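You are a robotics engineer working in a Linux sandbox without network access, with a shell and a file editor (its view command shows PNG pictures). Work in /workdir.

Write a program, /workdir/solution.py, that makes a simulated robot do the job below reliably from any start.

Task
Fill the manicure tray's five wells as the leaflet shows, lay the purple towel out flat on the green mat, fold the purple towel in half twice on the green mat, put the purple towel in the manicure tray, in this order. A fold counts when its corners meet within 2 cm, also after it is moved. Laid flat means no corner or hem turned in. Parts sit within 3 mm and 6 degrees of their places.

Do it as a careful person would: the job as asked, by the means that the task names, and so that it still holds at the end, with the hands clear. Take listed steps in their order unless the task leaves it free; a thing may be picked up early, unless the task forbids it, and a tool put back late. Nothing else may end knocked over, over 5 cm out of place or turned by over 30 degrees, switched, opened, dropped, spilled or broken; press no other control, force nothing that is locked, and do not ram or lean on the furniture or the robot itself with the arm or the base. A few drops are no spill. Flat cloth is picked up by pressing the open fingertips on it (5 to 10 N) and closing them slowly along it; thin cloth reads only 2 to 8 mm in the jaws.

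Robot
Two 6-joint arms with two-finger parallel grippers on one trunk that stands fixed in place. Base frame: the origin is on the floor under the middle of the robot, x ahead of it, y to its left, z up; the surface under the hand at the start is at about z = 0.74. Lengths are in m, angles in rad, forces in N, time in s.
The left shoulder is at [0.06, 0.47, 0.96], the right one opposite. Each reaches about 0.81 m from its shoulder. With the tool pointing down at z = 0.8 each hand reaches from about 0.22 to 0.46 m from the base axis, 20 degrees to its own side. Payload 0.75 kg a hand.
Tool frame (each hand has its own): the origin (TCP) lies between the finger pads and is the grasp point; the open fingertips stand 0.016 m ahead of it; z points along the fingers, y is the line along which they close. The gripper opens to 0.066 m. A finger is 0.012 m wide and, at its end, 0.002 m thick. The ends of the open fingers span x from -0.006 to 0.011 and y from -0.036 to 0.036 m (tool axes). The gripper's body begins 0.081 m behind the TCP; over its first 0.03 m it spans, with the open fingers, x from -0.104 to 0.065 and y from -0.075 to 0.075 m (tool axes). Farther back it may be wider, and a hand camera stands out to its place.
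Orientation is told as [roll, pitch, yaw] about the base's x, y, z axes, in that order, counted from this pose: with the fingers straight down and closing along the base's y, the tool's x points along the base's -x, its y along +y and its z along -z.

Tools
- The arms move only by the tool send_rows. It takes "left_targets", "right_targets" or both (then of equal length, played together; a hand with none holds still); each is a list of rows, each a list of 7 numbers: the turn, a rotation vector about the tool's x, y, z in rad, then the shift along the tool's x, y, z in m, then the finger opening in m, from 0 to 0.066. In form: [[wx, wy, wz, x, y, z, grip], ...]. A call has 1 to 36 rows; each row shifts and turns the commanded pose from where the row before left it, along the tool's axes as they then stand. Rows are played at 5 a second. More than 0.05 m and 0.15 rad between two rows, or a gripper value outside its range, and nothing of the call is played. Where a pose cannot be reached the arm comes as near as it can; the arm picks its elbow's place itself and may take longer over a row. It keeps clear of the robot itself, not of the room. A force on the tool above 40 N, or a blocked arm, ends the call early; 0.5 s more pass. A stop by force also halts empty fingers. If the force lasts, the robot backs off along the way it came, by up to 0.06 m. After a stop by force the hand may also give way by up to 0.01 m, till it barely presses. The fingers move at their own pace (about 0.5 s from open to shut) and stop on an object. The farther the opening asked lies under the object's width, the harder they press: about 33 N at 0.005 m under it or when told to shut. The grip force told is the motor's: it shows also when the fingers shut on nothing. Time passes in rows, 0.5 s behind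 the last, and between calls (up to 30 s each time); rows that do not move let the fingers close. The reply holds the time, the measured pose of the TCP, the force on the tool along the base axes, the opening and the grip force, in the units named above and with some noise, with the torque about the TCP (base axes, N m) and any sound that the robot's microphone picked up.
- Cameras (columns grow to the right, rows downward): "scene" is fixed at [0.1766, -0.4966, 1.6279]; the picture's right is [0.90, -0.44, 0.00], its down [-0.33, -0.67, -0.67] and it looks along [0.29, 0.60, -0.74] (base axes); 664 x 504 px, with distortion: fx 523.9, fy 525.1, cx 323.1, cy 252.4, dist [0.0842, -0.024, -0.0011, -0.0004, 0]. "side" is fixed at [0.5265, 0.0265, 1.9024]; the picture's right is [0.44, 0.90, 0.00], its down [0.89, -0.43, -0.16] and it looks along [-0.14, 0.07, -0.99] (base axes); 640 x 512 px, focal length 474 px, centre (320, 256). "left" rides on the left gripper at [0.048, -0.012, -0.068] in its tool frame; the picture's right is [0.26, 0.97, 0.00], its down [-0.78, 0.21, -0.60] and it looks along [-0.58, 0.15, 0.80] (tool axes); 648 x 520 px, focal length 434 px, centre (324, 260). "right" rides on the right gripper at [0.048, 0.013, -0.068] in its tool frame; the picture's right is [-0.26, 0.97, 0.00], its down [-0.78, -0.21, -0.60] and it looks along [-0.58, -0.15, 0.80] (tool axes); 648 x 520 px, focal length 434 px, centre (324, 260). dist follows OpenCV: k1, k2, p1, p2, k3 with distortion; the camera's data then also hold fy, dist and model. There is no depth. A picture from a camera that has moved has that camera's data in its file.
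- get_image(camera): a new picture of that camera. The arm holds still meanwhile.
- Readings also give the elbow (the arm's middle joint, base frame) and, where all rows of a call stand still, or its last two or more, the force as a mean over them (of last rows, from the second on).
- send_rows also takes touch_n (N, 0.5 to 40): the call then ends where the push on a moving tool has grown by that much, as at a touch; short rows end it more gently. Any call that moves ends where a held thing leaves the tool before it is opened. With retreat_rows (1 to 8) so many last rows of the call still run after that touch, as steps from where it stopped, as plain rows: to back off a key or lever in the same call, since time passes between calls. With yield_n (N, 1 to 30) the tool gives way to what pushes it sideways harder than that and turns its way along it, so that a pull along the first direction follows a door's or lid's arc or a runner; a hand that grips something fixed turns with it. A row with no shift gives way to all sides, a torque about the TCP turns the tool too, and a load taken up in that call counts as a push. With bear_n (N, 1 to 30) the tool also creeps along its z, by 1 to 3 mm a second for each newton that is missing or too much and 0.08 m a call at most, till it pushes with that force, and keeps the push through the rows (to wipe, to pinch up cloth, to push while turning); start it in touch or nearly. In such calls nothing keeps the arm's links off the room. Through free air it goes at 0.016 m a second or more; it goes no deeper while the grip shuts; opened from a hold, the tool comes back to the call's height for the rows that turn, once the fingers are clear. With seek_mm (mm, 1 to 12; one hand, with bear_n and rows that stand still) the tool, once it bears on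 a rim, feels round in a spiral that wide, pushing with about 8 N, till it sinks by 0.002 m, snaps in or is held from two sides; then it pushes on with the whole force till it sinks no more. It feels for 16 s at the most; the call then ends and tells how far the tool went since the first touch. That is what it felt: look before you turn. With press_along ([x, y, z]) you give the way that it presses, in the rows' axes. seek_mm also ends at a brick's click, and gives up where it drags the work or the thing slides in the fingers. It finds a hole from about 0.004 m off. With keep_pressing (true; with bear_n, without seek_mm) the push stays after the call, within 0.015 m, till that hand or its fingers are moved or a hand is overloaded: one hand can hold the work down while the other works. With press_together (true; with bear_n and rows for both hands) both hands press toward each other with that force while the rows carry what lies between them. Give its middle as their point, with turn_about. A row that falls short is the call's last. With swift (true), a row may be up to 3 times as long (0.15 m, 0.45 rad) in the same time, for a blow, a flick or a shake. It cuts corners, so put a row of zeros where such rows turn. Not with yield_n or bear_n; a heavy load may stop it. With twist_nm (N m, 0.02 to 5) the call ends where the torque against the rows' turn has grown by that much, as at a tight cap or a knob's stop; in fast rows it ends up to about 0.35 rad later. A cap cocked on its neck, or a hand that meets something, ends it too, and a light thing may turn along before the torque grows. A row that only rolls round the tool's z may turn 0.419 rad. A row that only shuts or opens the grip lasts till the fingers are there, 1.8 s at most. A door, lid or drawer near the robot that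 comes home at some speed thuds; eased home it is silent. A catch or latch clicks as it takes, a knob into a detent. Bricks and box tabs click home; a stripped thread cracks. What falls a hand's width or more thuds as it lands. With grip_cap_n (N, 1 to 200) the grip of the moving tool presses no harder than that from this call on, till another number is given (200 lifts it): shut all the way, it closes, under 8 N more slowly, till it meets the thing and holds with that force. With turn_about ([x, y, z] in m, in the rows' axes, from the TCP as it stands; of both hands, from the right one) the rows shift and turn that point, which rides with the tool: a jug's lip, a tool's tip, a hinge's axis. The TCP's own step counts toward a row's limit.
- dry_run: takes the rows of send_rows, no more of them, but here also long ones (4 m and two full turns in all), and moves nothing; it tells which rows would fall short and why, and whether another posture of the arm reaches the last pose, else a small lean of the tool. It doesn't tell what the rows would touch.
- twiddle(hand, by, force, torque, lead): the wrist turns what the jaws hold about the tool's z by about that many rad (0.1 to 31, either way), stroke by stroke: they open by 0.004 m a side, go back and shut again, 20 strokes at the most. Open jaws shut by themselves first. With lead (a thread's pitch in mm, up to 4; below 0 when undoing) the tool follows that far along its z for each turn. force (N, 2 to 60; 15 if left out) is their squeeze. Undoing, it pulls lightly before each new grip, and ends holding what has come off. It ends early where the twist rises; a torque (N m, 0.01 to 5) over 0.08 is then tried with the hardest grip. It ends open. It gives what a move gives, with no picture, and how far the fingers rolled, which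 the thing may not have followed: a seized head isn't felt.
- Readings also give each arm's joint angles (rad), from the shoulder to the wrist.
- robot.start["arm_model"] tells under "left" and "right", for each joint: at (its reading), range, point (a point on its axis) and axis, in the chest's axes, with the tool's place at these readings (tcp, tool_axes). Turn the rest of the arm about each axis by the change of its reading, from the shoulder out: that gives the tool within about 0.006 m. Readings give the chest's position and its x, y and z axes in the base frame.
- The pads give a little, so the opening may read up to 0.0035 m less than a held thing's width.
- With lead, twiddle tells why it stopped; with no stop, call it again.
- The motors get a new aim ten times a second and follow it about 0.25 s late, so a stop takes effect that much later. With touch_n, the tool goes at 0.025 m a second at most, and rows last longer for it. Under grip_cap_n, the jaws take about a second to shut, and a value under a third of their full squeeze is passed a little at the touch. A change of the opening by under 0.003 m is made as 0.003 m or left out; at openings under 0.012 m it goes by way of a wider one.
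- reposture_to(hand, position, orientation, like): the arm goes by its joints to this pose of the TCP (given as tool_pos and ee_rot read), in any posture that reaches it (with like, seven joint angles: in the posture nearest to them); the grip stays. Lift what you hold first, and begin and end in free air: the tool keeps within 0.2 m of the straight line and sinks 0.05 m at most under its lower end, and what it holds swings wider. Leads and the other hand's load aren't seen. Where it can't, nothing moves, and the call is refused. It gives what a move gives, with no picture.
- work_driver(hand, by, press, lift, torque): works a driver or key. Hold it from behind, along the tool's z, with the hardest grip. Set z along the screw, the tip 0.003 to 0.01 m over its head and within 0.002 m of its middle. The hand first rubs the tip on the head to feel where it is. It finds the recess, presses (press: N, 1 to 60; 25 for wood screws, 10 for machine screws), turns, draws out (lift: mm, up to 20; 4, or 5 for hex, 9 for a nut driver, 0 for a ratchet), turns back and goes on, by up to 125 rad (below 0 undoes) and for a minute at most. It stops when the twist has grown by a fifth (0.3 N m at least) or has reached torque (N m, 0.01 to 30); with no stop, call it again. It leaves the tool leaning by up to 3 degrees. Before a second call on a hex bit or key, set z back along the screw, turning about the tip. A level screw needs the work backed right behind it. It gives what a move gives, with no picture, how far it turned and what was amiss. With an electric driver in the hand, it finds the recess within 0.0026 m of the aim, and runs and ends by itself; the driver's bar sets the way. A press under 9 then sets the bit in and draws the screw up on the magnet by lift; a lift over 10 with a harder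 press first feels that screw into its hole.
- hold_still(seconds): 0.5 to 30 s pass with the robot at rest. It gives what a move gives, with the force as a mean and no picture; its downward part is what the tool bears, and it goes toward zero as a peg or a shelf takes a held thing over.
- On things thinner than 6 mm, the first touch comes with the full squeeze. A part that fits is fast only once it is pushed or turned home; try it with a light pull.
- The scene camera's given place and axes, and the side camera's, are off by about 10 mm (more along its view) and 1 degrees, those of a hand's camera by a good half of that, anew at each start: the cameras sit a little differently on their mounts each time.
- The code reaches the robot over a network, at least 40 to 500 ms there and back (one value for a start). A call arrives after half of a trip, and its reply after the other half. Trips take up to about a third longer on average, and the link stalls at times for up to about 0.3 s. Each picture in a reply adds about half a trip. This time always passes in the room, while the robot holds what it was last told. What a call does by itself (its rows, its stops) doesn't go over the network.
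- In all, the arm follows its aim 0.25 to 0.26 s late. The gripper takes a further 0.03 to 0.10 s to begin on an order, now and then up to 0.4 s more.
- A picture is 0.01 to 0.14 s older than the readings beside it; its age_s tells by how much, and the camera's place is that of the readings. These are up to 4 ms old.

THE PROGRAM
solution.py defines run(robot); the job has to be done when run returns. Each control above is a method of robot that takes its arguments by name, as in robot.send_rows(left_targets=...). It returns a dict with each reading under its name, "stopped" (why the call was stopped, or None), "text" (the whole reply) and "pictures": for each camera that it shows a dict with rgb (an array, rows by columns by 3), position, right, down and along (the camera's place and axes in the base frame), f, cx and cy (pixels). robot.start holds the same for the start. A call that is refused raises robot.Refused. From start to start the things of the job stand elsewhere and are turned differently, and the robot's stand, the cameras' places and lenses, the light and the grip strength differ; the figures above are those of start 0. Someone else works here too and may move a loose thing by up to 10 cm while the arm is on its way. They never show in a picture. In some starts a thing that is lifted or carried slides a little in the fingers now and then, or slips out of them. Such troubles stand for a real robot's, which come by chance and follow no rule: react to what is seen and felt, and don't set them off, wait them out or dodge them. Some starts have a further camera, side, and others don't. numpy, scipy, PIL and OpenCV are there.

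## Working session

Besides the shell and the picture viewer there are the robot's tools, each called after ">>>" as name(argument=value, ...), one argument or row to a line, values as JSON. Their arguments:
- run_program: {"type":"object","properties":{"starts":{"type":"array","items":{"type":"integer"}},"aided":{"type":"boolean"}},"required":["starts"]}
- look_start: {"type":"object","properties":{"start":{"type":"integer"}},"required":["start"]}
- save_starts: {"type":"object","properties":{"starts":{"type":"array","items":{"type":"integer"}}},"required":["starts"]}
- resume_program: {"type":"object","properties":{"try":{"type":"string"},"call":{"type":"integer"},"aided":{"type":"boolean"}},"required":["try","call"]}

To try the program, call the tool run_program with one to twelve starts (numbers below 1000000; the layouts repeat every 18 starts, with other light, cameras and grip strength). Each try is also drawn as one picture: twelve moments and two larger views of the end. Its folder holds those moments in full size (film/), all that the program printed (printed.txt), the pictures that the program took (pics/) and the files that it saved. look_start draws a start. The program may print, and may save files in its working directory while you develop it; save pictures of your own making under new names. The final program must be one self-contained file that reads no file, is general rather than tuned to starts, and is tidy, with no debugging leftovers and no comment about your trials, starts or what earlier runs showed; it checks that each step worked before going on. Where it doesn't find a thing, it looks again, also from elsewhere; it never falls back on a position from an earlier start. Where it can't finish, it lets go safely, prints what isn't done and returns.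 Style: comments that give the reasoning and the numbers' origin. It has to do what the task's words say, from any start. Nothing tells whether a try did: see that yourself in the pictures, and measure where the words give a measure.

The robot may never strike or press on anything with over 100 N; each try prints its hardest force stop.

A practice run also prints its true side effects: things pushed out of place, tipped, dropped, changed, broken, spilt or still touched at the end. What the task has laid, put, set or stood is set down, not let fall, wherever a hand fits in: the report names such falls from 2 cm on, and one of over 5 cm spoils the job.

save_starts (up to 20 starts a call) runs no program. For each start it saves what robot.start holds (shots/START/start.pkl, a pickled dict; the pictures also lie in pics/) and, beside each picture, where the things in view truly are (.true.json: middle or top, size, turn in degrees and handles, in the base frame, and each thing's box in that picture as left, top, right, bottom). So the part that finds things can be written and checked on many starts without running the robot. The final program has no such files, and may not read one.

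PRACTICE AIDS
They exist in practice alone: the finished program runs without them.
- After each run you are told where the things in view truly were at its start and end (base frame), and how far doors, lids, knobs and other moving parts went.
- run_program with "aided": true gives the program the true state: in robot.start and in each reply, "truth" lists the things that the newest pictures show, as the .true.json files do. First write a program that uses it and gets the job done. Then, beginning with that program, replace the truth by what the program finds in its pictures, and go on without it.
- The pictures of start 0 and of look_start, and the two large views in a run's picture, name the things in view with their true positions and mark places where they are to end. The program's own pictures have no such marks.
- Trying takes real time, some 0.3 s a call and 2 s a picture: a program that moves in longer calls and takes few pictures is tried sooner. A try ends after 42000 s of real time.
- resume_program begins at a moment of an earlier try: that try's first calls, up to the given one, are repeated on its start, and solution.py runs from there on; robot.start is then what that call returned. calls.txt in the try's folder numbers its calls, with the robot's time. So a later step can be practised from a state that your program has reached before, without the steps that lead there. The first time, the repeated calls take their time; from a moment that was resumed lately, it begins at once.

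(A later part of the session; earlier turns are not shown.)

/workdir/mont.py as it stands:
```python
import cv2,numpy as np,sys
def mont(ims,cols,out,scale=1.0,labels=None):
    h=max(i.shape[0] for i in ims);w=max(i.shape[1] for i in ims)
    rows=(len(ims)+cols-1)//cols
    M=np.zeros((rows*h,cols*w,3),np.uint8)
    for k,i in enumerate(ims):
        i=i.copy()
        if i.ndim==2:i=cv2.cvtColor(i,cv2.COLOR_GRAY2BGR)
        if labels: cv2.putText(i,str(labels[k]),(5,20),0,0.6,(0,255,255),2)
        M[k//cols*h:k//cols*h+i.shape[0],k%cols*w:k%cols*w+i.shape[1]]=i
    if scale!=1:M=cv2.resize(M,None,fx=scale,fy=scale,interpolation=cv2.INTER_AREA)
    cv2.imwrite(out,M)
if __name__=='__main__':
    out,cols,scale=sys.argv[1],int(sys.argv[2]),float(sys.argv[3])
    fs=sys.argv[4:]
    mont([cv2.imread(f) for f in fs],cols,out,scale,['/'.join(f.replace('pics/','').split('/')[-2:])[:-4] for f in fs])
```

```bash
cd /workdir && cat src/f_bench.py && cat exp/dbg.py exp/e9.py
```

```text
# ======================================================================================
# The workplace: what stands where, and how a hand gets about in it
# ======================================================================================

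TRAVEL_Z = TABLE_Z + 0.22   # a carried bottle clears a standing one at this height of the TCP

# The bench's fixed surroundings in the mat's frame, measured in the scene camera's pictures.
WALL_Y = 0.575              # the wall on the left
TABLE_FRONT = -0.225        # the table's front edge
BOARDS = ((0.19, -0.26, 0.26), (0.135, -1.1, -0.48))   # leaflet stands: front foot x, y from, y to
BOARD_SLOPE, BOARD_HEIGHT = 0.6, 0.27                  # they lean back by 0.6 rad
OTHER_KIT = ((-0.15, -1.1, 0.0), (0.15, -0.565, 0.05))  # someone else's work, to the right
PLINTH = ((-0.3, -0.7, 0.0), (0.18, 0.7, 0.845))       # the robot's own, in the base frame


class Bench:
    """What is known of the things on the table, and the moves that keep clear of them."""

    def __init__(self, rig):
        self.rig, self.cal = rig, rig.cal
        self.places = {}     # part -> pose of its foot, for the parts that stand or lie about
        self.loads = {}      # side -> (part, its pose in the tool's frame)
        self.heap = None     # search tree of points in the towel, as long as that is only in the way

    @property
    def mat(self):
        return self.cal.frame("mat")

    @property
    def tray(self):
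        return self.cal.frame("tray")

    def ground(self, xy):
        """The points of the table, the mat or the tray that lie at these places."""
        points = at_height(xy, TABLE_Z)
        for landmark, size in LANDMARKS.items():
            local = self.cal.frame(landmark).inner(points)[..., :2]
            points[..., 2] = np.where(np.all(np.abs(local) < size[:2] / 2, axis=-1), TABLE_Z + size[2], points[..., 2])
        sunken = box_distance(self.tray.inner(points)[..., :2], *COMPARTMENT) < 0
        points[..., 2] = np.where(sunken, TABLE_Z + TRAY_FLOOR, points[..., 2])
        return points

    # ---- clearance ----

    def gap(self, points, ignore=(), ground=True):
        """The least distance from these points to anything known."""
        local = self.mat.inner(points)
        gaps = [WALL_Y - local[:, 1], box_distance(local, *OTHER_KIT), box_distance(points, *PLINTH)]
        for foot, y_from, y_to in BOARDS:
            front = (foot - local[:, 0]) * np.cos(BOARD_SLOPE) + local[:, 2] * np.sin(BOARD_SLOPE)
            gaps.append(np.max([front, y_from - local[:, 1], local[:, 1] - y_to, local[:, 2] - BOARD_HEIGHT], axis=0))
        if ground:
            gaps.append(points[:, 2] - MAT_Z)
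        if "tray" not in ignore:
            size = LANDMARKS["tray"]
            gaps.append(box_distance(self.tray.inner(points), size * [-0.5, -0.5, 0], size * [0.5, 0.5, 1]))
        gaps += [part.distance(pose.inner(points)) for part, pose in self.places.items() if part not in ignore]
        if self.heap is not None:   # soft, and known only by a hull that is too large
            gaps.append(0.004 + self.heap.query(points, distance_upper_bound=0.04)[0])
        return float(np.min(gaps))

    def room(self, side, tool, width=OPEN, ignore=(), touching=False):
        """The gap round the arm at a pose; with `touching`, the fingertips may be on the ground."""
        body, jaws = arm_points(side, tool), jaw_points(width)
        if side in self.loads and self.loads[side][0] not in ignore:
            part, held = self.loads[side]
            jaws = np.vstack([jaw_points(part.grip_width), held.outer(part.skin)])
        return min(self.gap(body, ignore), self.gap(tool.outer(jaws), ignore, ground=not touching))

    def apart(self, side, tool, other=None):
        """The gap between this arm at a pose and the other one, where it is or at `other`."""
        other = other or self.rig.aim[OTHER[side]]
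        clouds = [np.vstack([arm_points(arm, pose), pose.outer(jaw_points(OPEN))])[::2]
                  for arm, pose in ((side, tool), (OTHER[side], other))]
        return float(cdist(*clouds).min())

    def allows(self, side, tool, spare=0.012):
        return reachable(side, tool, -0.015) and reachable(side, self.cal.reading_for(side, tool), spare)

    # ---- travel ----

    def hub(self, side, yaw=None):
        """A pose in free air in front of the shoulder, where the hand can turn any way."""
        place = SHOULDER[side] + [0.27, MIRROR[side] * 0.10, 0.05]
        return Pose(place, tool_axes(heading(outward(side, place)) if yaw is None else yaw))

    def _swing(self, side, start, end):
        """Poses from start to end with the joints moving evenly, so that none runs into its stop."""
        first, last = joints_for(side, start), joints_for(side, end)
        path = []
        for share in np.linspace(0, 1, 3 + int(np.abs(last - first).max() / 0.2))[1:-1]:
            pose = joint_frames(side, first + share * (last - first))[2]
            path.append(pose.shifted(UP * max(0.0, min(start.p[2], end.p[2]) - pose.p[2])))
        return path + [end]

    def route(self, side, goal, height=TRAVEL_Z):
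        """Up to the travel height, across, and down; by way of the hub where that gives more room."""
        start = self.rig.aim[side]
        up, over = (pose.shifted(UP * max(0.0, height - pose.p[2])) for pose in (start, goal))
        best = None
        for pull in (0.0, 0.3, 0.6, 1.0):
            stops = [up]
            for end in (up, over) if pull else ():
                q, home = joints_for(side, end), joints_for(side, self.hub(side))
                stops.append(joint_frames(side, q + pull * (home - q) * [1, 1, 1, 1, 1, 0])[2])
            path = [pose for a, b in zip(stops, stops[1:] + [over]) for pose in self._swing(side, a, b)]
            room = min(self.room(side, pose) for pose in path[:-1])
            if best is None or room > best[0] + 0.003:
                best = (room, path)
            if room > min(0.03, self.room(side, up), self.room(side, over)) - 0.002:
                break
        return [up] + best[1] + [goal]

    def low_height(self, side, goal):
        """The lowest travel height at which hand and load keep 2 cm from everything, or nearest to that."""
        def room(height):
            route = self.route(side, goal, height)[1:-1]
            between = [a.blend(b, share) for a, b in zip(route, route[1:]) for share in (0.25, 0.5, 0.75)]
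            return min(0.02, *(self.room(side, pose) for pose in route + between))

        best = (-np.inf, None)
        for height in max(self.rig.aim[side].p[2], goal.p[2]) + np.array([0.0, 0.025, 0.05, 0.08, 0.12]):
            best = max(best, (round(room(height), 3), -height))
            if best[0] >= 0.02:
                break
        return -best[1]

    def travel(self, goals, height=TRAVEL_Z, step=0.035, **options):
        routes = {}
        for side, goal in goals.items():
            if side in self.rig.adrift:
                self.rig.move(side, self.route(side, goal, height)[0])
                self.rig.refresh_command(side)
            self.rig.trim[side][:] = 0
            routes[side] = self.route(side, goal, height)
        count = max(len(route) for route in routes.values())
        routes = {side: route + route[-1:] * (count - len(route)) for side, route in routes.items()}
        if len(routes) == 2 and min(self.apart("left", *pair) for pair in zip(routes["left"], routes["right"])) < 0.05:
            first = max(SHOULDER, key=lambda side: MIRROR[side] * self.rig.aim[side].p[1])   # it is in the other's way
            self.rig.follow({first: routes.pop(first)}, step, **options)
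        self.rig.follow(routes, step, **options)

    # ---- looking ----

    def viewpoint(self, side, target, yaw, distance, lean=0.0, other=None):
        """A tool pose that has the target in the gap between the open fingers, or None.

        The hand leans outward by as much more than `lean` as it takes to get there. It keeps
        away from the other hand, if that one's pose is given as `other`.
        """
        window = unit([-0.4, -0.1 * MIRROR[side], 0.9])
        bearing = heading(outward(side, target))
        for extra in np.arange(0, 1.0, 0.07):
            for twist in (0.0, 0.3, -0.3):
                R = tool_axes(yaw + twist, lean + extra, bearing)
                tool = Pose(target - R @ (window * distance + self.cal.told_mount[side].p), R)
                if (tool.p[0] > 0.2 and self.allows(side, tool) and self.room(side, tool) > 0.035
                        and (other is None or self.apart(side, tool, other) > 0.07)):
                    return tool
        return None

    def fixed_views(self, pictures=None):
        """Pictures of the fixed cameras, leaving out one that is dazzled."""
        views = [self.rig.look(camera, pictures and pictures[camera]) for camera in self.rig.fixed_cameras]
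        return [view for view in views if np.median(view.value) < 0.93 and view.paint("green").any()]

    def clutter(self, view):
        """Where the parts are in a view, with a margin."""
        poses = {**self.places, **{part: self.rig.tool(side) @ held for side, (part, held) in self.loads.items()}}
        mask = np.zeros(view.shape, bool)
        for part, pose in poses.items():
            points = pose.outer(part.skin + 0.005 * unit((part.skin - UP * part.height / 2) / [1, 1, 3]))
            if view.pose.inner(points)[:, 2].min() > 0.01:
                mask |= hull_mask(view.shape, view.project(points))
        return grown(mask, 5)

    def mark(self, view, slack=0.02, landmarks=tuple(LANDMARKS)):
        clutter = self.clutter(view)
        for landmark in landmarks:
            mark_landmark(view, landmark, self.cal.frame(landmark), slack, clutter)

    def find_landmarks_roughly(self):
        pictures = self.rig.robot.start["pictures"]
        views = [self.rig.look(side, pictures[side]) for side in SHOULDER] + self.fixed_views(pictures)
        for yaw in (0.0, 0.8, -0.8, None):
            found = {landmark: search_landmark(views, landmark) for landmark in LANDMARKS}
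            if all(place is not None for place in found.values()):
                for landmark, place in found.items():
                    self.cal.put(landmark, place)
                return
            if yaw is not None:
                self.rig.follow({side: [self.hub(side, yaw * MIRROR[side])] for side in SHOULDER}, rest=1)
                views += [self.rig.look(side) for side in SHOULDER] + self.fixed_views()
        raise Setback("the mat or the tray is nowhere to be seen")

    def survey(self):
        """Calibrate by showing both hand cameras the landmarks from many sides. Returns the views."""
        self.find_landmarks_roughly()
        half = LANDMARKS["mat"] / 2
        middle, tray = self.mat.p, self.tray.p
        near_left, far_left, near_right, far_right = (self.mat.outer(half * [x, y, 0]) for y in (1, -1) for x in (-1, 1))
        # (target, yaw, distance, lean): the yaws and leans vary so that each wrist joint's error shows.
        tour = {"left": [(tray, 1.1, 0.36, 0), (tray, 0.1, 0.40, 0), (tray, 0.0, 0.36, 0.5), (far_left, -0.6, 0.36, 0.3),
                         (middle, -1.2, 0.50, 0.2), (tray, -1.3, 0.34, 0.2), (near_left, -2.3, 0.32, 0),
                         (near_left, -0.6, 0.33, 0), (near_left, 1.2, 0.36, 0)],
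                "right": [(middle, 1.2, 0.48, 0.2), (far_right, 0.6, 0.36, 0.3), (near_right, 2.3, 0.30, 0),
                          (far_right, 2.0, 0.36, 0.3), (near_right, 0.9, 0.42, 0.4), (near_right, 0.3, 0.32, 0),
                          (far_right, -0.7, 0.36, 0.3), (near_right, -1.0, 0.34, 0), (near_right, 1.5, 0.38, 0)]}
        views = []
        for stop in range(len(tour["left"])):
            goals = {side: self.viewpoint(side, *tour[side][stop]) or self.hub(side) for side in SHOULDER}
            self.travel(goals, rest=1)
            views += [self.rig.look(side) for side in SHOULDER]
            if stop in (2, 5):
                views += self.fixed_views()
        for side in SHOULDER:
            own = [view for view in views if view.camera == side]
            self.cal.mount[side] = fit_camera_mount(own, self.cal.told_mount[side])
            for view in own:
                view.hidden[:] = False
                self.rig.hide_fingers(view, OPEN)
        for view in views:
            self.mark(view, 0.08, ["mat"])
        self.cal.adjust(views, [80, 60, 40, 25, 15, 8, 5, 3], learn=False)
        self.find_tray(views)
        for view in views:
            self.mark(view, 0.05)
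        self.cal.adjust(views, [80, 60, 40, 25, 15, 8, 5, 3, 2, 1.5, 1.5])
        return views

    def find_tray(self, views):
        place = search_landmark(views, "tray")
        if place is None:
            raise Setback("the tray is nowhere to be seen")
        self.cal.put("tray", turn_wells_forward(views, place))

    def register(self, views):
        """Refine the poses of fresh views by the landmarks' edges. Tells whether the tray is where it was."""
        votes = [tray_votes(view, self.tray, self.clutter(view)) for view in views]
        in_place = sum(np.sum(~vote) for vote in votes) < 30 + 0.08 * sum(map(len, votes))
        for view in views:
            self.mark(view, landmarks=LANDMARKS if in_place else ["mat"])
        self.cal.loosen("tray", [0.001, 0.001, 0.004])   # it is light, and a part going in may nudge it
        self.cal.adjust(views, [12, 6, 3, 2, 1.5])
        return in_place

    def sweep(self):
        """Registered pictures of the whole workplace from several sides; follows the tray if it has moved."""
        views = []
        for spot_left, spot_right, yaw in (((0.1, 0.42), (-0.05, -0.05), 0.5), ((-0.12, 0.45), (-0.1, -0.35), -0.4),
                                           ((-0.08, 0.15), (0.0, -0.35), 1.2), ((0.05, 0.42), (-0.1, -0.3), 0.1)):
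            self.travel({side: self.viewpoint(side, self.mat.outer([*spot, 0]), yaw * MIRROR[side], 0.4) or self.hub(side)
                         for side, spot in (("left", spot_left), ("right", spot_right)) if side not in self.loads}, rest=1)
            views += [self.rig.look(side) for side in SHOULDER if side not in self.loads]
        views += self.fixed_views()
        if not self.register(views):
            self.find_tray(views)
            for view in views:
                self.mark(view, 0.05)
                view.tray = self.tray
            self.cal.adjust(views, [40, 25, 15, 8, 5, 3, 2, 1.5])
        return views

    def find_heap(self, views):
        """Note where the towel is: in the places that look purple from all sides."""
        spots = Grid(*WORK_AREA, 0.01).xy.reshape(-1, 2)
        masks = [ndimage.binary_fill_holes(view.paint("purple")) for view in views]
        inside = []
        for z in TABLE_Z + np.arange(0.005, 0.1, 0.01):
            spots = spots[painted_share(views, masks, at_height(spots, z), 3) > 0.85]
            inside += list(at_height(spots, z))
        self.heap = cKDTree(inside) if inside else None

# ---- development only ----
import pickle, time, traceback
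np.set_printoptions(precision=1, suppress=True, linewidth=200)
LOG=[]; TRUTH={}; T0=time.time()
def T_up(r):
    for t in r.get('truth') or []: TRUTH[t['name']+('T' if 'top' in t else '')]=t
class Spy:
    def __init__(s,robot): s._r=robot; s.start=robot.start; s.Refused=robot.Refused; s.n=0; s.t=0; T_up(robot.start)
    def __getattr__(s,name):
        def f(**kw):
            s.n+=1; r=getattr(s._r,name)(**kw); T_up(r); s.t=r.get('t',s.t)
            if name=='get_image': s.pic=r['pictures'][kw['camera']]
            ex={k:r[k] for k in r if k not in s.start and 'allow' not in k and 'mean' not in k and k not in('taken','truth','stops so far')}
            if ex or r['stopped']: note('!!',name,r['stopped'],ex)
            return r
        return f
SPY=None
import builtins
NOTES=[]
def note(*a): NOTES.append(' '.join(map(str,(f'[{SPY.n} {SPY.t:.0f}s v{len(LOG)}]',)+a)))
def print(*a,**k): note('##',*a)
_look=Rig.look
def look(self,camera,picture=None):
    v=_look(self,camera,picture); p=dict(picture or SPY.pic)
    p['rgb']=cv2.imencode('.png',p['rgb'])[1]
    v.idx=len(LOG); e=dict(n=SPY.n,cam=camera,pic=p,truth=dict(TRUTH),x=self.cal.x.copy(),slot=self.cal.slot,tools={k:(self.tool(k).p,self.tool(k).R,self.width(k)) for k in SHOULDER})
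    LOG.append(e); v.entry=e; LIVE.add(v)
    return v
import weakref
LIVE=weakref.WeakSet()
cv2.setNumThreads(1)
View.__del__=lambda v:hasattr(v,"entry") and freeze(v)
def freeze(v): v.entry.update(pose=(v.pose.p,v.pose.R),gains=v.gains,hidden=np.packbits(v.hidden),joints=v.joints)
Rig.look=look
def dump():
    for v in LIVE: freeze(v)
    pickle.dump(LOG,open('log.pkl','wb'))
def spied(f):
    def run(robot):
        global SPY
        SPY=Spy(robot)
        try: f(SPY)
        except Exception: note(traceback.format_exc()[-900:]);builtins.print(traceback.format_exc()[-200:])
        dump(); note('end real',round(time.time()-T0),'cpu',round(time.process_time()),'MB',__import__('resource').getrusage(0).ru_maxrss//1000);open('notes.txt','w').write('\n'.join(NOTES)+'\n');builtins.print(NOTES[-1])
    return run
NM=dict(zip(PARTS,['remover bottle','nail buffer block','cuticle cream jar','red polish bottle','pink polish bottle']))
def true_pose(b,part):
    if NM[part] not in TRUTH: return None
    W=b.mat@Pose(at_height(TRUTH['green matT']['top'],.74),np.eye(3)).inv();t=TRUTH[NM[part]]
    return W@Pose(t['centre'],turn_z(np.radians(t['yaw']-90))),t['tilt']
def vs_truth(b,part,pose):
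    t=true_pose(b,part)
    if t is None: return ''
    return 'err',(pose.outer(UP*part.height/2)-t[0].p)*1000,'yaw %.0f'%np.degrees(wrap(heading(pose.R[:,0])-heading(t[0].R[:,0]),np.pi/2 if part.square else 2*np.pi)),'tilt %.0f/%s'%(np.degrees(np.arccos(min(1,pose.R[2,2]))),t[1])
def hook(cls,name,after=None,before=None):
    f=getattr(cls,name)
    def g(self,*a,**k):
        if before: before(self,*a)
        r=f(self,*a,**k)
        if after: after(self,r,*a)
        return r
    setattr(cls,name,g)
_fp=fit_part;LAST=[0]
def fit_part(views,part,guesses,modes):
    pose,c=_fp(views,part,guesses,modes);LAST[0]=round(float(c),2)
    for v in views: v.entry['fit']=(PARTS.index(part),pose.p,pose.R,c,guesses[0].p,guesses[0].R,np.array(modes))
    return pose,c
hook(Filling,'locate',lambda s,r,p:note('locate',p.name,r.p*1000,LAST,*vs_truth(s.bench,p,r)))
hook(Filling,'plan',lambda s,r,*a:note('plan',r[0],'lean',LEANS[r[1][1]],r[2].p*1000))
hook(Filling,'expect',lambda s,r,k,*a:note('expect',LAST,'miss',s.rig.miss(k)*1000))
hook(Filling,'measure_hold',lambda s,r,k,*a:note('hold',LAST,'w %.1f'%(s.rig.width(k)*1000),s.bench.loads[k][1].p*1000,'miss',s.rig.miss(k)*1000,*vs_truth(s.bench,s.bench.loads[k][0],r)))
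hook(Filling,'release',before=lambda s,k,p:note('release miss',s.rig.miss(k)*1000,'tray',s.rig.cal.x[s.rig.cal.slot['tray']]*1000))
hook(Bench,'sweep',before=lambda s:note('sweep'))
def _mv(s,r,paths,step=0.03,*a):
    if step<=0.01 and VERB: note('   miss',*[s.miss(k)*1000 for k in paths])
VERB=[1]
hook(Rig,'follow',_mv)
def _tr(s,r,views):
    W=s.mat@Pose(at_height(TRUTH['green matT']['top'],.74),np.eye(3)).inv() if TRUTH else None
    for v in views: v.entry['x']=s.cal.x.copy()
    if W and VERB:
        t=W.inv()@s.tray;tt=TRUTH['manicure tray'];note('   reg',r,'tray err',(t.p-tt['centre'])[:2]*1000,'%.1f'%(np.degrees(heading(t.R[:,0]))-tt['yaw']),tt['centre'])
hook(Bench,'register',_tr)
import os,glob
def _enc(o):
    if isinstance(o,Pose): return ('P',o.p,o.R)
    if isinstance(o,Part): return ('Q',PARTS.index(o))
    if isinstance(o,dict): return ('D',[(_enc(k),_enc(v)) for k,v in o.items()])
    return ('V',o)
def _dec(o):
    return Pose(o[1],o[2]) if o[0]=='P' else PARTS[o[1]] if o[0]=='Q' else {_dec(k):_dec(v) for k,v in o[1]} if o[0]=='D' else o[1]
def ckpt(b,tag,**extra):
    g=b.rig
    d=dict(tag=tag,t=SPY.t,q=np.r_[g.reply['left_joint angles'],g.reply['right_joint angles']],cal=_enc(vars(g.cal)),places=_enc(b.places),extra=_enc(extra),truth=dict(TRUTH),reply={k:v for k,v in g.reply.items() if k!='pictures'},
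           rig=_enc({k:v for k,v in vars(g).items() if k not in('robot','reply','cal')}))
    pickle.dump(d,open(f'ckpt_{SPY.n}.pkl','wb'));note('CKPT',tag)
def restore(robot):
    s=robot.start;best=None
    C=[pickle.load(open(f,'rb')) for f in glob.glob('/workdir/runs/*/ckpt_*.pkl')] if not EMB else pickle.loads(__import__('base64').b64decode(EMB))
    q=np.r_[s['left_joint angles'],s['right_joint angles']] if 'left_joint angles' in s else None
    d=min(C,key=lambda d:abs(d['t']-s['t'])*.01+(0 if q is None else norm(d['q']-q)))
    note('restored',d['tag'],d['t'],s['t'],None if q is None else norm(d['q']-q))
    g=Rig.__new__(Rig);vars(g).update(_dec(d['rig']));g.robot=robot;g.reply=d['reply'];g.cal=Calibration.__new__(Calibration);vars(g.cal).update(_dec(d['cal']))
    b=Bench(g);b.places=_dec(d['places']);TRUTH.update({**d['truth'],**TRUTH})
    return b,d['tag'],_dec(d['extra'])
EMB=None
def tw():
    t=TRUTH.get('purple towel')
    return '' if not t else ' '.join(','.join('%d'%round(x*1000-(740 if i==2 else 0)) for i,x in enumerate(c)) for c in t['own_corners'])+' open %s top %d'%(t['lies_open'],t['top_z']*1000-740)
SPYPICS=[1]
def _spy(s,tag,sides):
    if SPYPICS:
        for k in sides: s.rig.look(k)
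    note('  ',tag,*['%s w%.1f f%.0f miss%s F%s'%(k[0],s.rig.width(k)*1000,s.rig.reply[k+'_finger_force'],s.rig.miss(k)[3:]*1000,s.rig.reply[k+'_contact_force']) for k in sides],tw())
Hands.spy=_spy
def _fpr(s,r,views,*a):
    for v in views: v.entry['pts']=[(at_height(s.outline[::2],MAT_Z+.002),(0,255,255))]
    note('footprint %.4f'%s.area,*['%d,%d:%d'%(*(c[0]*1000),np.degrees(c[2])) for c in s.corners()[:7]],'|',tw())
hook(Footprint,'__init__',_fpr)
hook(Towel,'hang',lambda s,r,k:note('hang',k,'L %.3f'%r,'nip',s.rig.tool(k).outer(NIP)*1000-[0,0,740],tw()))
hook(Towel,'free_hem',lambda s,r,f:note('free_hem',r and ({k:p.wide.p*1000 for k,p in r[0].items()},r[1:])))
hook(Towel,'lies_flat',lambda s,r,f:note('flat?',r,*(f.quad()*1000),cdist(f.quad(),f.outline).min(1)*1000))
hook(Towel,'inspect',lambda s,r,c,z:(note('inspect',{k:v[0]*1000 for k,v in c.items()},tw()),[v.entry.update(insp=(c[k],z)) for k in r for v in r[k]]))
for _n in ('fold_lengthwise','fold_across','even_out','stow'):
    hook(Towel,_n,before=lambda s,q,_n=_n:(note('quad',*(q*1000)),ckpt(s.bench,_n,q=q)))
hook(Towel,'open_out',before=lambda s,f:ckpt(s.bench,'open_out',at=f.middle))
hook(Towel,'spread',before=lambda s,*a:ckpt(s.bench,'spread',at=s.last_seen))
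def _spy(s,tag,sides):
    if tag in SPYPICS:
        for k in sides: s.rig.look(k)
    note('  ',tag,*['%s w%.1f nip%s miss%s'%(k[0],s.rig.width(k)*1000,(s.rig.tool(k).outer(NIP)*1000-[0,0,740]).round().astype(int),(s.rig.miss(k)[3:]*1000).round().astype(int)) for k in sides],tw() if tag in SPYPICS else '')
Hands.spy=_spy
SPYPICS=['up','laid','high','draped']

def truthc(b):
    W=b.mat@Pose(at_height(TRUTH['green matT']['top'],.74),np.eye(3)).inv()
    return W.outer(np.array(TRUTH['purple towel']['own_corners']))
ORDER=[None]
def result(t,tag,q=None):
    if 'purple towel' not in TRUTH: return
    C=truthc(t.bench)*1000
    if tag=='fold1':
        F=ORDER[0]; o=np.argsort(F[:,1]); r,l=o[:2],o[2:]
        r=r[np.argsort(-F[r,0])]; l=l[np.argsort(F[l,0])]; ORDER.append(np.r_[r,l]); TRUTH['order']=ORDER[-1]
    C=C[TRUTH['order']]
    if tag=='stow':
        c,w=t.berth(np.array([.15,.2])); ax=t.bench.tray.R[:2,:2].T; ax=ax*np.sign(ax@w)[:,None]; q=[c]
    else: ax=np.array(axes_of(q))
    D=(C[:,:2]-np.array(q[0])*1000)@ax.T
    f=lambda v:','.join('%d'%round(x) for x in v)
    note('RESULT',tag,'A',f(D[0]-D[1]),'B',f(D[3]-D[2]),*(['B-A',f((D[2]+D[3]-D[0]-D[1])/2),'SPREAD %.0f'%cdist(D,D).max()] if tag!='fold1' else []),'|',*[f(np.r_[d,c[2]-740]) for d,c in zip(D,C)],'|',*[f((p-q[0])@ax.T*1000) for p in q[1:]],'turn %.0f'%np.degrees(heading(ax[0])))
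hook(Towel,'fold_lengthwise',lambda s,r,q:result(s,'fold1',r),lambda s,q:TRUTH and ORDER.__setitem__(0,truthc(s.bench)))
hook(Towel,'fold_across',lambda s,r,q:(result(s,'fold2',r),note('A seen at',(s.a_end-r[0])*1000,'was',(q[0]-r[0])*1000)))
hook(Towel,'stow',lambda s,r,q:result(s,'stow'))
hook(Towel,'even_out',lambda s,r,q:result(s,'even',r))
ATTEMPTS=2
@spied
def run(robot):
    VERB.clear()
    if robot.start['t']<1:
        rig=Rig(robot);b=Bench(rig);f=Filling(b);f.find_parts(b.survey(),PARTS);f.run()
        t=Towel(b)
        for n in range(2):
            globals()['ASIDE']=(.028,.042)[(n+int(robot.start['left_tool_pos'][0]*1e4))%2];note('RESULT aside',ASIDE)
            t.run()
            for p in PARTS: note('final',p.name,*vs_truth(b,p,f.well(p)))
        return
    b,tag,ex=restore(robot);t=Towel(b)
    S=['fold_lengthwise','fold_across','even_out','stow']
    if tag in S:
        q=ex['q']
        for n in S[S.index(tag):]: q=getattr(t,n)(q)
        return
    t.last_seen=np.array(TRUTH['purple towel']['centre']);t.run()
SPYPICS=[]
```

```bash
cd /workdir && cat src/a_kin.py src/b_view.py; cat dev.py show.py zoom.py
```

```text
import collections
import itertools

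import cv2
import numpy as np
from scipy import ndimage
from scipy.spatial import cKDTree
from scipy.spatial.distance import cdist
from scipy.spatial.transform import Rotation

# ======================================================================================
# Geometry and kinematics
# ======================================================================================

TABLE_Z = 0.74                          # from the robot's data sheet
MAT_Z = TABLE_Z + 0.003                 # the mat is 3 mm thick
OPEN = 0.066                            # widest opening of the jaws
TIP = 0.016                             # the fingertips stand this far ahead of the TCP
UP = np.array([0.0, 0.0, 1.0])
DOWN_POSE = np.diag([-1.0, 1.0, -1.0])  # tool axes when ee_rot reads zero

# Link lengths and joint ranges, taken from robot.start["arm_model"].
SHOULDER = {"left": np.array([0.06, 0.47, 0.96]), "right": np.array([0.06, -0.47, 0.96])}
MIRROR = {"left": -1.0, "right": 1.0}   # the left arm counts its three roll joints backwards
UPPER_ARM = np.array([0.0596, 0.0, 0.3])
FOREARM = 0.3
HAND = 0.1997
# The elbow (straight at 0.2) and the wrist (straight at 0) are kept bent, off their singularities,
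# and the forearm is not rolled over.
JOINT_LOW = np.array([-3.0, -1.78, 0.30, -1.8, 0.22, -3.0])
JOINT_HIGH = np.array([3.0, 1.205, 3.05, 1.8, 2.17, 3.0])
RESERVE = np.array([0, 0, 0, 0.6, 0.06, 0.1])   # planned poses leave this much more for corrections


def unit(v):
    v = np.asarray(v, float)
    return v / np.maximum(np.linalg.norm(v, axis=-1, keepdims=True), 1e-12)


def norm(v):
    return np.linalg.norm(v, axis=-1)


def wrap(angle, period=2 * np.pi):
    return (angle + period / 2) % period - period / 2


def heading(v):
    return np.arctan2(v[1], v[0])


def towards(angle):
    return np.array([np.cos(angle), np.sin(angle)])


def left_of(v):
    v = np.asarray(v, float)
    return np.stack([-v[..., 1], v[..., 0]], axis=-1)


def at_height(xy, z):
    xy = np.asarray(xy, float)[..., :2]
    return np.concatenate([xy, np.broadcast_to(np.asarray(z, float)[..., None], xy.shape[:-1] + (1,))], axis=-1)


def turn(rotvec):
    return cv2.Rodrigues(np.asarray(rotvec, float))[0]


def turn_of(matrix):
    return Rotation.from_matrix(matrix).as_rotvec()


def turn_z(angle):
    return turn(UP * angle)


class Pose:
    """A place and three axes (the columns of R) in some outer frame."""

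    def __init__(self, p, R):
        self.p, self.R = np.array(p, float), np.array(R, float)

    def __matmul__(self, other):
        return Pose(self.p + self.R @ other.p, self.R @ other.R)

    def inv(self):
        return Pose(-self.R.T @ self.p, self.R.T)

    def outer(self, points):
        return np.asarray(points) @ self.R.T + self.p

    def inner(self, points):
        return (np.asarray(points) - self.p) @ self.R

    def shifted(self, shift):
        return Pose(self.p + shift, self.R)

    def nudged(self, twist):
        """Turned by twist[:3] about its own origin and shifted by twist[3:], both in outer axes."""
        return Pose(self.p + twist[3:], turn(twist[:3]) @ self.R)

    def twist_to(self, other):
        return np.r_[turn_of(other.R @ self.R.T), other.p - self.p]

    def ahead(self, distance):
        return self.shifted(self.R[:, 2] * distance)

    def blend(self, other, share):
        return Pose(self.p + share * (other.p - self.p), self.R @ turn(share * turn_of(self.R.T @ other.R)))


def tool_axes(yaw, lean=0.0, lean_to=0.0):
    """Fingers down, camera facing `yaw`, then the fingertips swung by `lean` towards `lean_to`."""
    return turn(lean * np.array([np.sin(lean_to), -np.cos(lean_to), 0.0])) @ turn_z(yaw) @ DOWN_POSE


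def joint_frames(side, q):
    """A point on each joint's axis, the axes, and the tool's pose, for six joint angles."""
    m = MIRROR[side]
    chain = (((0, 0, 0), (0, 0, m)), ((0, 0, 0), (0, 1, 0)), (UPPER_ARM, (0, 1, 0)),
             ((0, 0, FOREARM), (0, 0, m)), ((0, 0, 0), (0, 1, 0)), ((0, 0, 0), (0, 0, m)))
    p, R, points, axes = SHOULDER[side], np.eye(3), [], []
    for (link, axis), angle in zip(chain, q):
        p = p + R @ link
        points.append(p)
        axes.append(R @ axis)
        R = R @ turn(np.multiply(axis, angle))
    return np.array(points), np.array(axes), Pose(p + R[:, 2] * HAND, R)


def joints_for(side, pose):
    """Elbow-up joint angles for a tool pose; beyond the arm's length, those of the straight arm."""
    w = pose.p - HAND * pose.R[:, 2] - SHOULDER[side]
    upper, crank = norm(UPPER_ARM), np.arctan2(UPPER_ARM[0], UPPER_ARM[2])
    cos_bend = np.clip((w @ w - upper ** 2 - FOREARM ** 2) / (2 * upper * FOREARM), -1, 1)
    bend, swing = np.arccos(cos_bend), heading(w)
    lift = (np.arctan2(norm(w[:2]), w[2]) - crank
            - np.arctan2(FOREARM * np.sin(bend), upper + FOREARM * cos_bend))
    R = (turn_z(swing) @ turn([0, lift + bend + crank, 0])).T @ pose.R
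    m = MIRROR[side]
    return np.array([m * swing, lift, bend + crank, m * np.arctan2(R[1, 2], R[0, 2]),
                     np.arccos(np.clip(R[2, 2], -1, 1)), m * np.arctan2(R[2, 1], -R[2, 0])])


def outward(side, point):
    """The level direction in which the arm stretches to get to a point."""
    return at_height(unit(np.asarray(point)[:2] - SHOULDER[side][:2]), 0.0)


def reachable(side, pose, spare=0.012, reserve=0.0):
    """Whether the arm gets there with `spare` metres of stretch left for corrections."""
    q = joints_for(side, pose.shifted(outward(side, pose.p) * spare))
    return bool(np.all(q > JOINT_LOW - reserve) and np.all(q < JOINT_HIGH + reserve))


def within_reach(side, pose):
    """The pose itself, or else one that is drawn in and turned towards an easy lean as little as need be."""
    if reachable(side, pose, 0.0, RESERVE):
        return pose
    way = outward(side, pose.p)
    swing = np.cross(pose.R[:, 2], unit(0.7 * way - UP))
    for amount in np.linspace(0.1, 3.0, 60) ** 2:
        for back, share in ((0.05, 0.0), (0.0, 1.0), (0.035, 0.7)):
            nearer = pose.nudged(np.r_[swing * min(share * amount, 1.2), -way * back * amount])
            if reachable(side, nearer, 0.0, RESERVE):
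                return nearer
    return joint_frames(side, np.clip(joints_for(side, pose), JOINT_LOW, JOINT_HIGH))[2]


# ======================================================================================
# Pictures
# ======================================================================================

# Hue (middle, half width; degrees) and saturation range of each paint after white balance,
# measured in pictures of the things.
PAINTS = {
    "green": (152, 32, 0.19, 0.60),
    "purple": (268, 24, 0.18, 0.80),
    "wood": (35, 14, 0.27, 0.69),
    "orange": (36, 12, 0.62, 1.00),
    "mint": (135, 45, 0.045, 0.16),
    "blue": (209, 14, 0.36, 1.00),
    "red": (355, 11, 0.52, 1.00),
    "pink": (338, 16, 0.19, 0.52),
}


def sample(image, pixels):
    """Bilinear values of an image at [..., (column, row)]."""
    pixels = np.asarray(pixels, float)
    where = [pixels[..., 1].ravel(), pixels[..., 0].ravel()]
    planes = [image] if image.ndim == 2 else np.moveaxis(image, 2, 0)
    values = [ndimage.map_coordinates(plane, where, output=float, order=1, mode="nearest") for plane in planes]
    return np.stack(values, -1).reshape(pixels.shape[:-1] + image.shape[2:])


def disc(radius):
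    return cv2.getStructuringElement(cv2.MORPH_ELLIPSE, (2 * radius + 1, 2 * radius + 1))


def grown(mask, radius):
    return cv2.dilate(mask.astype(np.uint8), disc(radius)) > 0


def shrunk(mask, radius):
    return cv2.erode(mask.astype(np.uint8), disc(radius)) > 0


def blobs(mask, least=1):
    """The connected patches of a mask, largest first."""
    _, labels, stats, _ = cv2.connectedComponentsWithStats(mask.astype(np.uint8))
    areas = stats[1:, cv2.CC_STAT_AREA]
    return [labels == i + 1 for i in np.argsort(-areas)[:16] if areas[i] >= least]


def outlines(mask, smooth=2.0):
    """Each outer contour of a mask as smoothed points with their outward normals."""
    found = []
    for contour in cv2.findContours(mask.astype(np.uint8), cv2.RETR_EXTERNAL, cv2.CHAIN_APPROX_NONE)[0]:
        if len(contour) >= 12:
            points = ndimage.gaussian_filter1d(contour[:, 0].astype(float), smooth, axis=0, mode="wrap")
            found.append((points, left_of(unit(np.roll(points, -1, 0) - np.roll(points, 1, 0)))))
    return found


def white_gains(rgb, guess):
    """Channel gains that make the grey table and walls neutral; `guess` if too little of them shows."""
    pixels = rgb[::4, ::4].reshape(-1, 3).astype(np.float32) + 0.5
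    shares = pixels / pixels.mean(1, keepdims=True)
    # A lamp tints along the red-blue axis only, which rules out the mat and the towel.
    usable = (pixels.min(1) > 70) & (pixels.max(1) < 250) & (np.abs(shares[:, 1] - 1) < 0.06)
    gains = np.array([0.95, 0.99, 1.07], np.float32)
    for spread in (0.22, 0.12):
        grey = usable & (np.ptp(shares * gains, axis=1) < spread)
        if grey.mean() < 0.06:
            return gains if guess is None else guess
        gains = 1 / np.median(shares[grey], axis=0)
    return gains


class View:
    """One picture, its colours, and the best known pose of the camera that took it."""

    def __init__(self, camera, picture, gains=None):
        self.camera = camera
        axes = np.array([picture["right"], picture["down"], picture["along"]], float).T
        self.told = Pose(picture["position"], Rotation.from_matrix(axes).as_matrix())
        self.pose = self.told
        self.f = float(picture["f"])
        self.focal = np.array([self.f, picture.get("fy", self.f)])
        self.centre = np.array([picture["cx"], picture["cy"]]) - 0.5   # indices count pixel middles
        self.dist = np.array(picture.get("dist", np.zeros(5)), float)
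        raw = np.asarray(picture["rgb"], np.uint8)
        self.shape = raw.shape[:2]
        self.gains = white_gains(raw, gains)
        self.rgb = cv2.GaussianBlur(raw.astype(np.float32), (0, 0), 0.7) * (self.gains / 255).astype(np.float32)
        self.hidden = np.zeros(self.shape, bool)   # where the robot itself is in the way
        self.joints = None                         # of the arm that carries the camera
        self.tray = None                           # its frame; it hides the feet of parts in the wells
        self.paints = {}                           # the masks worked out so far
        self.marks = {}                            # rays along the landmarks' outlines

    @property
    def sat(self):
        return cv2.cvtColor(self.rgb, cv2.COLOR_RGB2HSV)[..., 1]

    @property
    def value(self):
        return cv2.cvtColor(self.rgb, cv2.COLOR_RGB2HSV)[..., 2]

    def paint(self, name):
        if name not in self.paints:
            middle, spread, low, high = PAINTS[name]
            hue, sat, value = cv2.split(cv2.cvtColor(self.rgb, cv2.COLOR_RGB2HSV))
            # The hue of nearly black pixels is noise, hence the bound on the chroma.
            self.paints[name] = ((np.abs(np.abs(hue - middle) - 180) > 180 - spread) & (sat > low) & (sat <= high)
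                                 & (sat * value > min(0.045, 0.4 * low)))
            if high < 0.2:   # strong light bleaches a pale paint
                self.paints[name] |= self.rgb[..., 1] > 0.98 * self.gains[1]
        return self.paints[name]

    def pixel_size(self, point):
        return norm(point - self.pose.p) / self.f

    def _bend(self, xy):
        k1, k2, p1, p2, k3 = self.dist
        x, y = xy[..., 0], xy[..., 1]
        r2 = np.minimum(x * x + y * y, 2.0)
        gain = 1 + r2 * (k1 + r2 * (k2 + r2 * k3))
        return np.stack([x * gain + 2 * p1 * x * y + p2 * (r2 + 2 * x * x),
                         y * gain + p1 * (r2 + 2 * y * y) + 2 * p2 * x * y], axis=-1)

    def project(self, points, pose=None):
        local = (pose or self.pose).inner(points)
        flat = np.clip(local[..., :2] / np.maximum(local[..., 2:], 1e-3), -20, 20)
        return self._bend(flat) * self.focal + self.centre

    def rays(self, pixels):
        """Unit rays through pixels, in the camera's own axes."""
        bent = (np.asarray(pixels, float) - self.centre) / self.focal
        flat = bent
        for _ in range(6 if self.dist.any() else 0):
            flat = flat + bent - self._bend(flat)
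        return unit(at_height(flat, 1.0))

    def on_level(self, pixels, z):
        rays = self.rays(pixels) @ self.pose.R.T
        return self.pose.p + rays * (z - self.pose.p[2]) / np.minimum(rays[..., 2:], -1e-3)

    def shows(self, pixels, border=3):
        """Which pixels lie inside the picture and clear of the robot."""
        pixels = np.asarray(pixels, float)
        inside = np.all((pixels >= border) & (pixels <= np.array(self.shape[::-1]) - 1 - border), axis=-1)
        return inside & (sample(self.hidden.view(np.uint8), pixels) == 0)

    def edge_points(self, mask, beyond, most=160):
        """Sub-pixel points of a mask's outline, where the mask `beyond` lies just outside it."""
        found = outlines(mask)
        if not found:
            return np.zeros((0, 2))
        points, normals = (np.vstack(part) for part in zip(*found))
        keep = self.shows(points - 3 * normals) & self.shows(points + 4 * normals)
        for reach in (4, 6):
            keep &= sample(beyond.view(np.uint8), points + reach * normals) > 0.5
        every = int(keep.sum()) // most + 1
        points, normals = points[keep][::every], normals[keep][::every]
        # The edge lies where the tint is half way from inside to outside. Brightness is left
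        # out, since contact shadows darken the ground right beside an edge.
        steps = np.arange(-3.0, 4.01, 0.5)
        colours = sample(self.rgb, points[:, None] + steps[:, None] * normals[:, None])
        tints = colours / (colours.sum(-1, keepdims=True) + 0.02)
        across = (tints[:, 0] - tints[:, -1])[:, None]
        inside = np.clip(((tints - tints[:, -1:]) * across).sum(-1) / ((across ** 2).sum(-1) + 1e-9), 0, 1)
        return points + normals * (steps[0] - 0.25 + 0.5 * inside.sum(1))[:, None]


def box_gap(rays, eye, low, high):
    """Angle by which each ray from `eye` passes outside the outline of a box (all in its axes)."""
    bounds = np.array([low, high]) - eye
    seen = np.array([bounds[0] > 0, bounds[1] < 0])
    planes = []
    for a, b in ((0, 1), (1, 2), (2, 0)):
        for i in (0, 1):
            for j in (0, 1):
                if seen[i, a] != seen[j, b]:   # an outline edge joins a seen and an unseen face
                    plane = np.zeros(3)
                    plane[a], plane[b] = bounds[j, b], -bounds[i, a]
                    planes.append(plane if plane @ (bounds[0] + bounds[1]) < 0 else -plane)
    if not planes:
        return np.full(len(rays), -1.0)
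    return (rays @ unit(planes).T).max(axis=1)


def hull_gap(points, corners):
    """Signed distance of plane points from the convex hull of `corners`; negative inside."""
    ring = corners[cv2.convexHull(corners.astype(np.float32), returnPoints=False)[:, 0]]
    normals = -left_of(unit(np.roll(ring, -1, 0) - ring))
    return (points @ normals.T - (ring * normals).sum(1)).max(axis=-1)


def hull_mask(shape, corners):
    mask = np.zeros(shape, np.uint8)
    cv2.fillConvexPoly(mask, cv2.convexHull(np.round(corners * 8).astype(np.int32)), 1, shift=3)
    return mask > 0


def robust_fit(gaps, guess, spread, scales):
    """Gauss-Newton fit that holds each unknown near its guess and ignores outliers.

    `gaps` maps the unknowns to errors in pixels, `spread` is how far each unknown may be off,
    and `scales` gives, round by round, the error beyond which a point stops counting.
    """
    guess, spread = np.asarray(guess, float), np.asarray(spread, float)
    off = np.zeros(len(guess))
    for scale in scales:
        x = guess + off * spread
        errors = gaps(x)
        slopes = np.array([(gaps(x + step) - errors) / 1e-3 for step in np.diag(spread * 1e-3)])
        weighted = slopes / (1 + (errors / scale) ** 2) ** 2
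        off -= np.linalg.solve(weighted @ slopes.T + np.eye(len(x)), weighted @ errors + off)
    x = guess + off * spread
    return x, gaps(x)
import json,pickle,cv2,numpy as np
from mont import mont
def load(s):
    st=pickle.load(open(f'shots/{s}/start.pkl','rb'))
    seen={}
    for c in st['pictures']:
        for t in json.load(open(f'shots/{s}/pics/000_{c}.true.json'))['things']:
            seen[t['name']+('T' if 'top' in t else '')]=t
    return st,seen
def loadpic(path):
    p=json.load(open(path[:-4]+'.json')); p={k:(np.array(v) if isinstance(v,list) else v) for k,v in p.items()}
    p['rgb']=cv2.imread(path)[:,:,::-1].copy(); return p
def proj(p,P):
    R=np.array([p['right'],p['down'],p['along']]); X=(np.array(P)-p['position'])@R.T
    x=X[:,:2]/X[:,2:]
    if 'dist' in p:
        k1,k2,p1,p2,k3=p['dist']; r2=(x**2).sum(1,keepdims=True)
        x=x*(1+k1*r2+k2*r2**2)
    return x*[p['f'],p.get('fy',p['f'])]+[p['cx'],p['cy']],X[:,2]
def rect(c,size,yaw,z,n=40):
    a=np.radians(yaw);R=np.array([[np.cos(a),-np.sin(a)],[np.sin(a),np.cos(a)]])
    C=np.array([[1,1],[1,-1],[-1,-1],[-1,1],[1,1]])*np.array(size[:2])/2@R.T+c[:2]
    P=np.vstack([np.linspace(C[i],C[i+1],n) for i in range(4)])
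    return np.c_[P,np.full(len(P),z)]
import glob,os
def lib():
    return ''.join(open(f).read() for f in sorted(glob.glob('/workdir/src/*.py')))
def views_of(run,G):
    L=pickle.load(open(f'/workdir/runs/{run}/log.pkl','rb'))
    class A:
        log=L
        def __len__(s):return len(L)
        def __getitem__(s,i):
            e=L[i];p=dict(e['pic']);p['rgb']=cv2.imdecode(p['rgb'],1)
            v=G['View'](e['cam'],p,e['gains']);v.pose=G['Pose'](*e['pose']);v.hidden=np.unpackbits(e['hidden'])[:v.shape[0]*v.shape[1]].reshape(v.shape)>0
            v.joints=e["joints"];x=e["x"][e["slot"]["tray"]];v.tray=G["Pose"]([x[0],x[1],.74],G["turn_z"](x[2]));v.e=e;v.bgr=p['rgb'][:,:,::-1].copy();v.idx=i;return v
    return A()
def dots(im,P,c=(0,0,255),r=1):
    for q in np.reshape(P,(-1,2)): cv2.circle(im,tuple(np.clip(np.round(q),-1e4,1e4).astype(int).tolist()),r,c,-1)
    return im
"""show.py run cols scale idx... : logged views with overlays"""
import sys,os
from dev import *
G={};exec(lib(),G);globals().update({k:v for k,v in G.items() if k[:2]!='__'})
def draw(v):
    e=v.e;im=v.bgr.copy()
    fr={k:Pose(at_height(e['x'][e['slot'][k]],.74),turn_z(e['x'][e['slot'][k]][2])) for k in LANDMARKS}
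    if os.environ.get('T'):
        mark_landmark(v,'tray',fr['tray'],.12)
        if 'tray' in v.marks: dots(im,v.project(v.pose.outer(v.marks['tray'])),(0,0,255),1)
        P=np.vstack([fr['tray'].outer(rect(np.zeros(3),LANDMARKS['tray'],0,.022,60))]+[fr['tray'].outer(at_height(p.well.p[:2]+(circle(4)*1.414 if p.square else circle(24))*(p.radius+.002),.022)) for p in PARTS])
        dots(im,v.project(P),(255,255,0),1)
    if 'fit' in e:
        p=PARTS[e['fit'][0]];P=Pose(*e['fit'][1:3]);dots(im,v.project(P.outer(rim(v,p,P)[0])),(0,255,255),1)
    for pts,col in e.get('pts',[]): dots(im,v.project(np.array(pts)),col,3 if len(pts)<10 else 1)
    if os.environ.get('C') and 'purple towel' in e['truth']:
        for k,q in enumerate(v.project(np.array(e['truth']['purple towel']['own_corners']))):
            dots(im,q,(0,255,0),2);cv2.putText(im,str(k),tuple(np.clip(q+4,-99,999).astype(int).tolist()),0,.6,(0,255,0),2)
    return im
if __name__=='__main__':
    if os.path.exists('v/m.png'): os.remove('v/m.png')
    ims=[];lab=[]
    for a in sys.argv[3:]:
        if '_' in a: V=views_of(a.replace('_','_start'),G);r=a;continue
        for i in (range(*map(int,a.split(':'))) if ':' in a else [int(a)]):
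            ims.append(draw(V[i]));lab.append(f'{r} {i} {V.log[i]["cam"]}')
    mont(ims,int(sys.argv[1]),'v/m.png',float(sys.argv[2]),lab)
"""zoom.py cols halfsize_m run idx:corner ... : crops round true corners"""
import sys,os
from dev import *
G={};exec(lib(),G);globals().update({k:v for k,v in G.items() if k[:2]!='__'})
ims=[];lab=[];H=float(sys.argv[2]);S=int(os.environ.get('S',400))
for a in sys.argv[3:]:
    if '_' in a: V=views_of(a.replace('_','_start'),G);r=a;continue
    i,k=map(int,a.split(':'));v=V[i];C=np.array(v.e['truth']['purple towel']['own_corners'])
    c=v.project(C[k:k+1])[0];h=H/v.pixel_size(C[k]);s=S/2/h
    M=np.array([[s,0,S/2-s*c[0]],[0,s,S/2-s*c[1]]]);im=cv2.warpAffine(v.bgr,M,(S,S),flags=cv2.INTER_CUBIC)
    im=(255*(im/255.)**.75).astype(np.uint8)
    for j,q in enumerate(v.project(C)*s+M[:,2]): dots(im,q,(0,255,0),2)
    for pts,col in v.e.get('pts',[]):
        if len(pts)<10: dots(im,v.project(np.array(pts))*s+M[:,2],col,2)
    ims.append(im);lab.append(f'{r} {i}')
mont(ims,int(sys.argv[1]),'v/m.png',1,lab)
```

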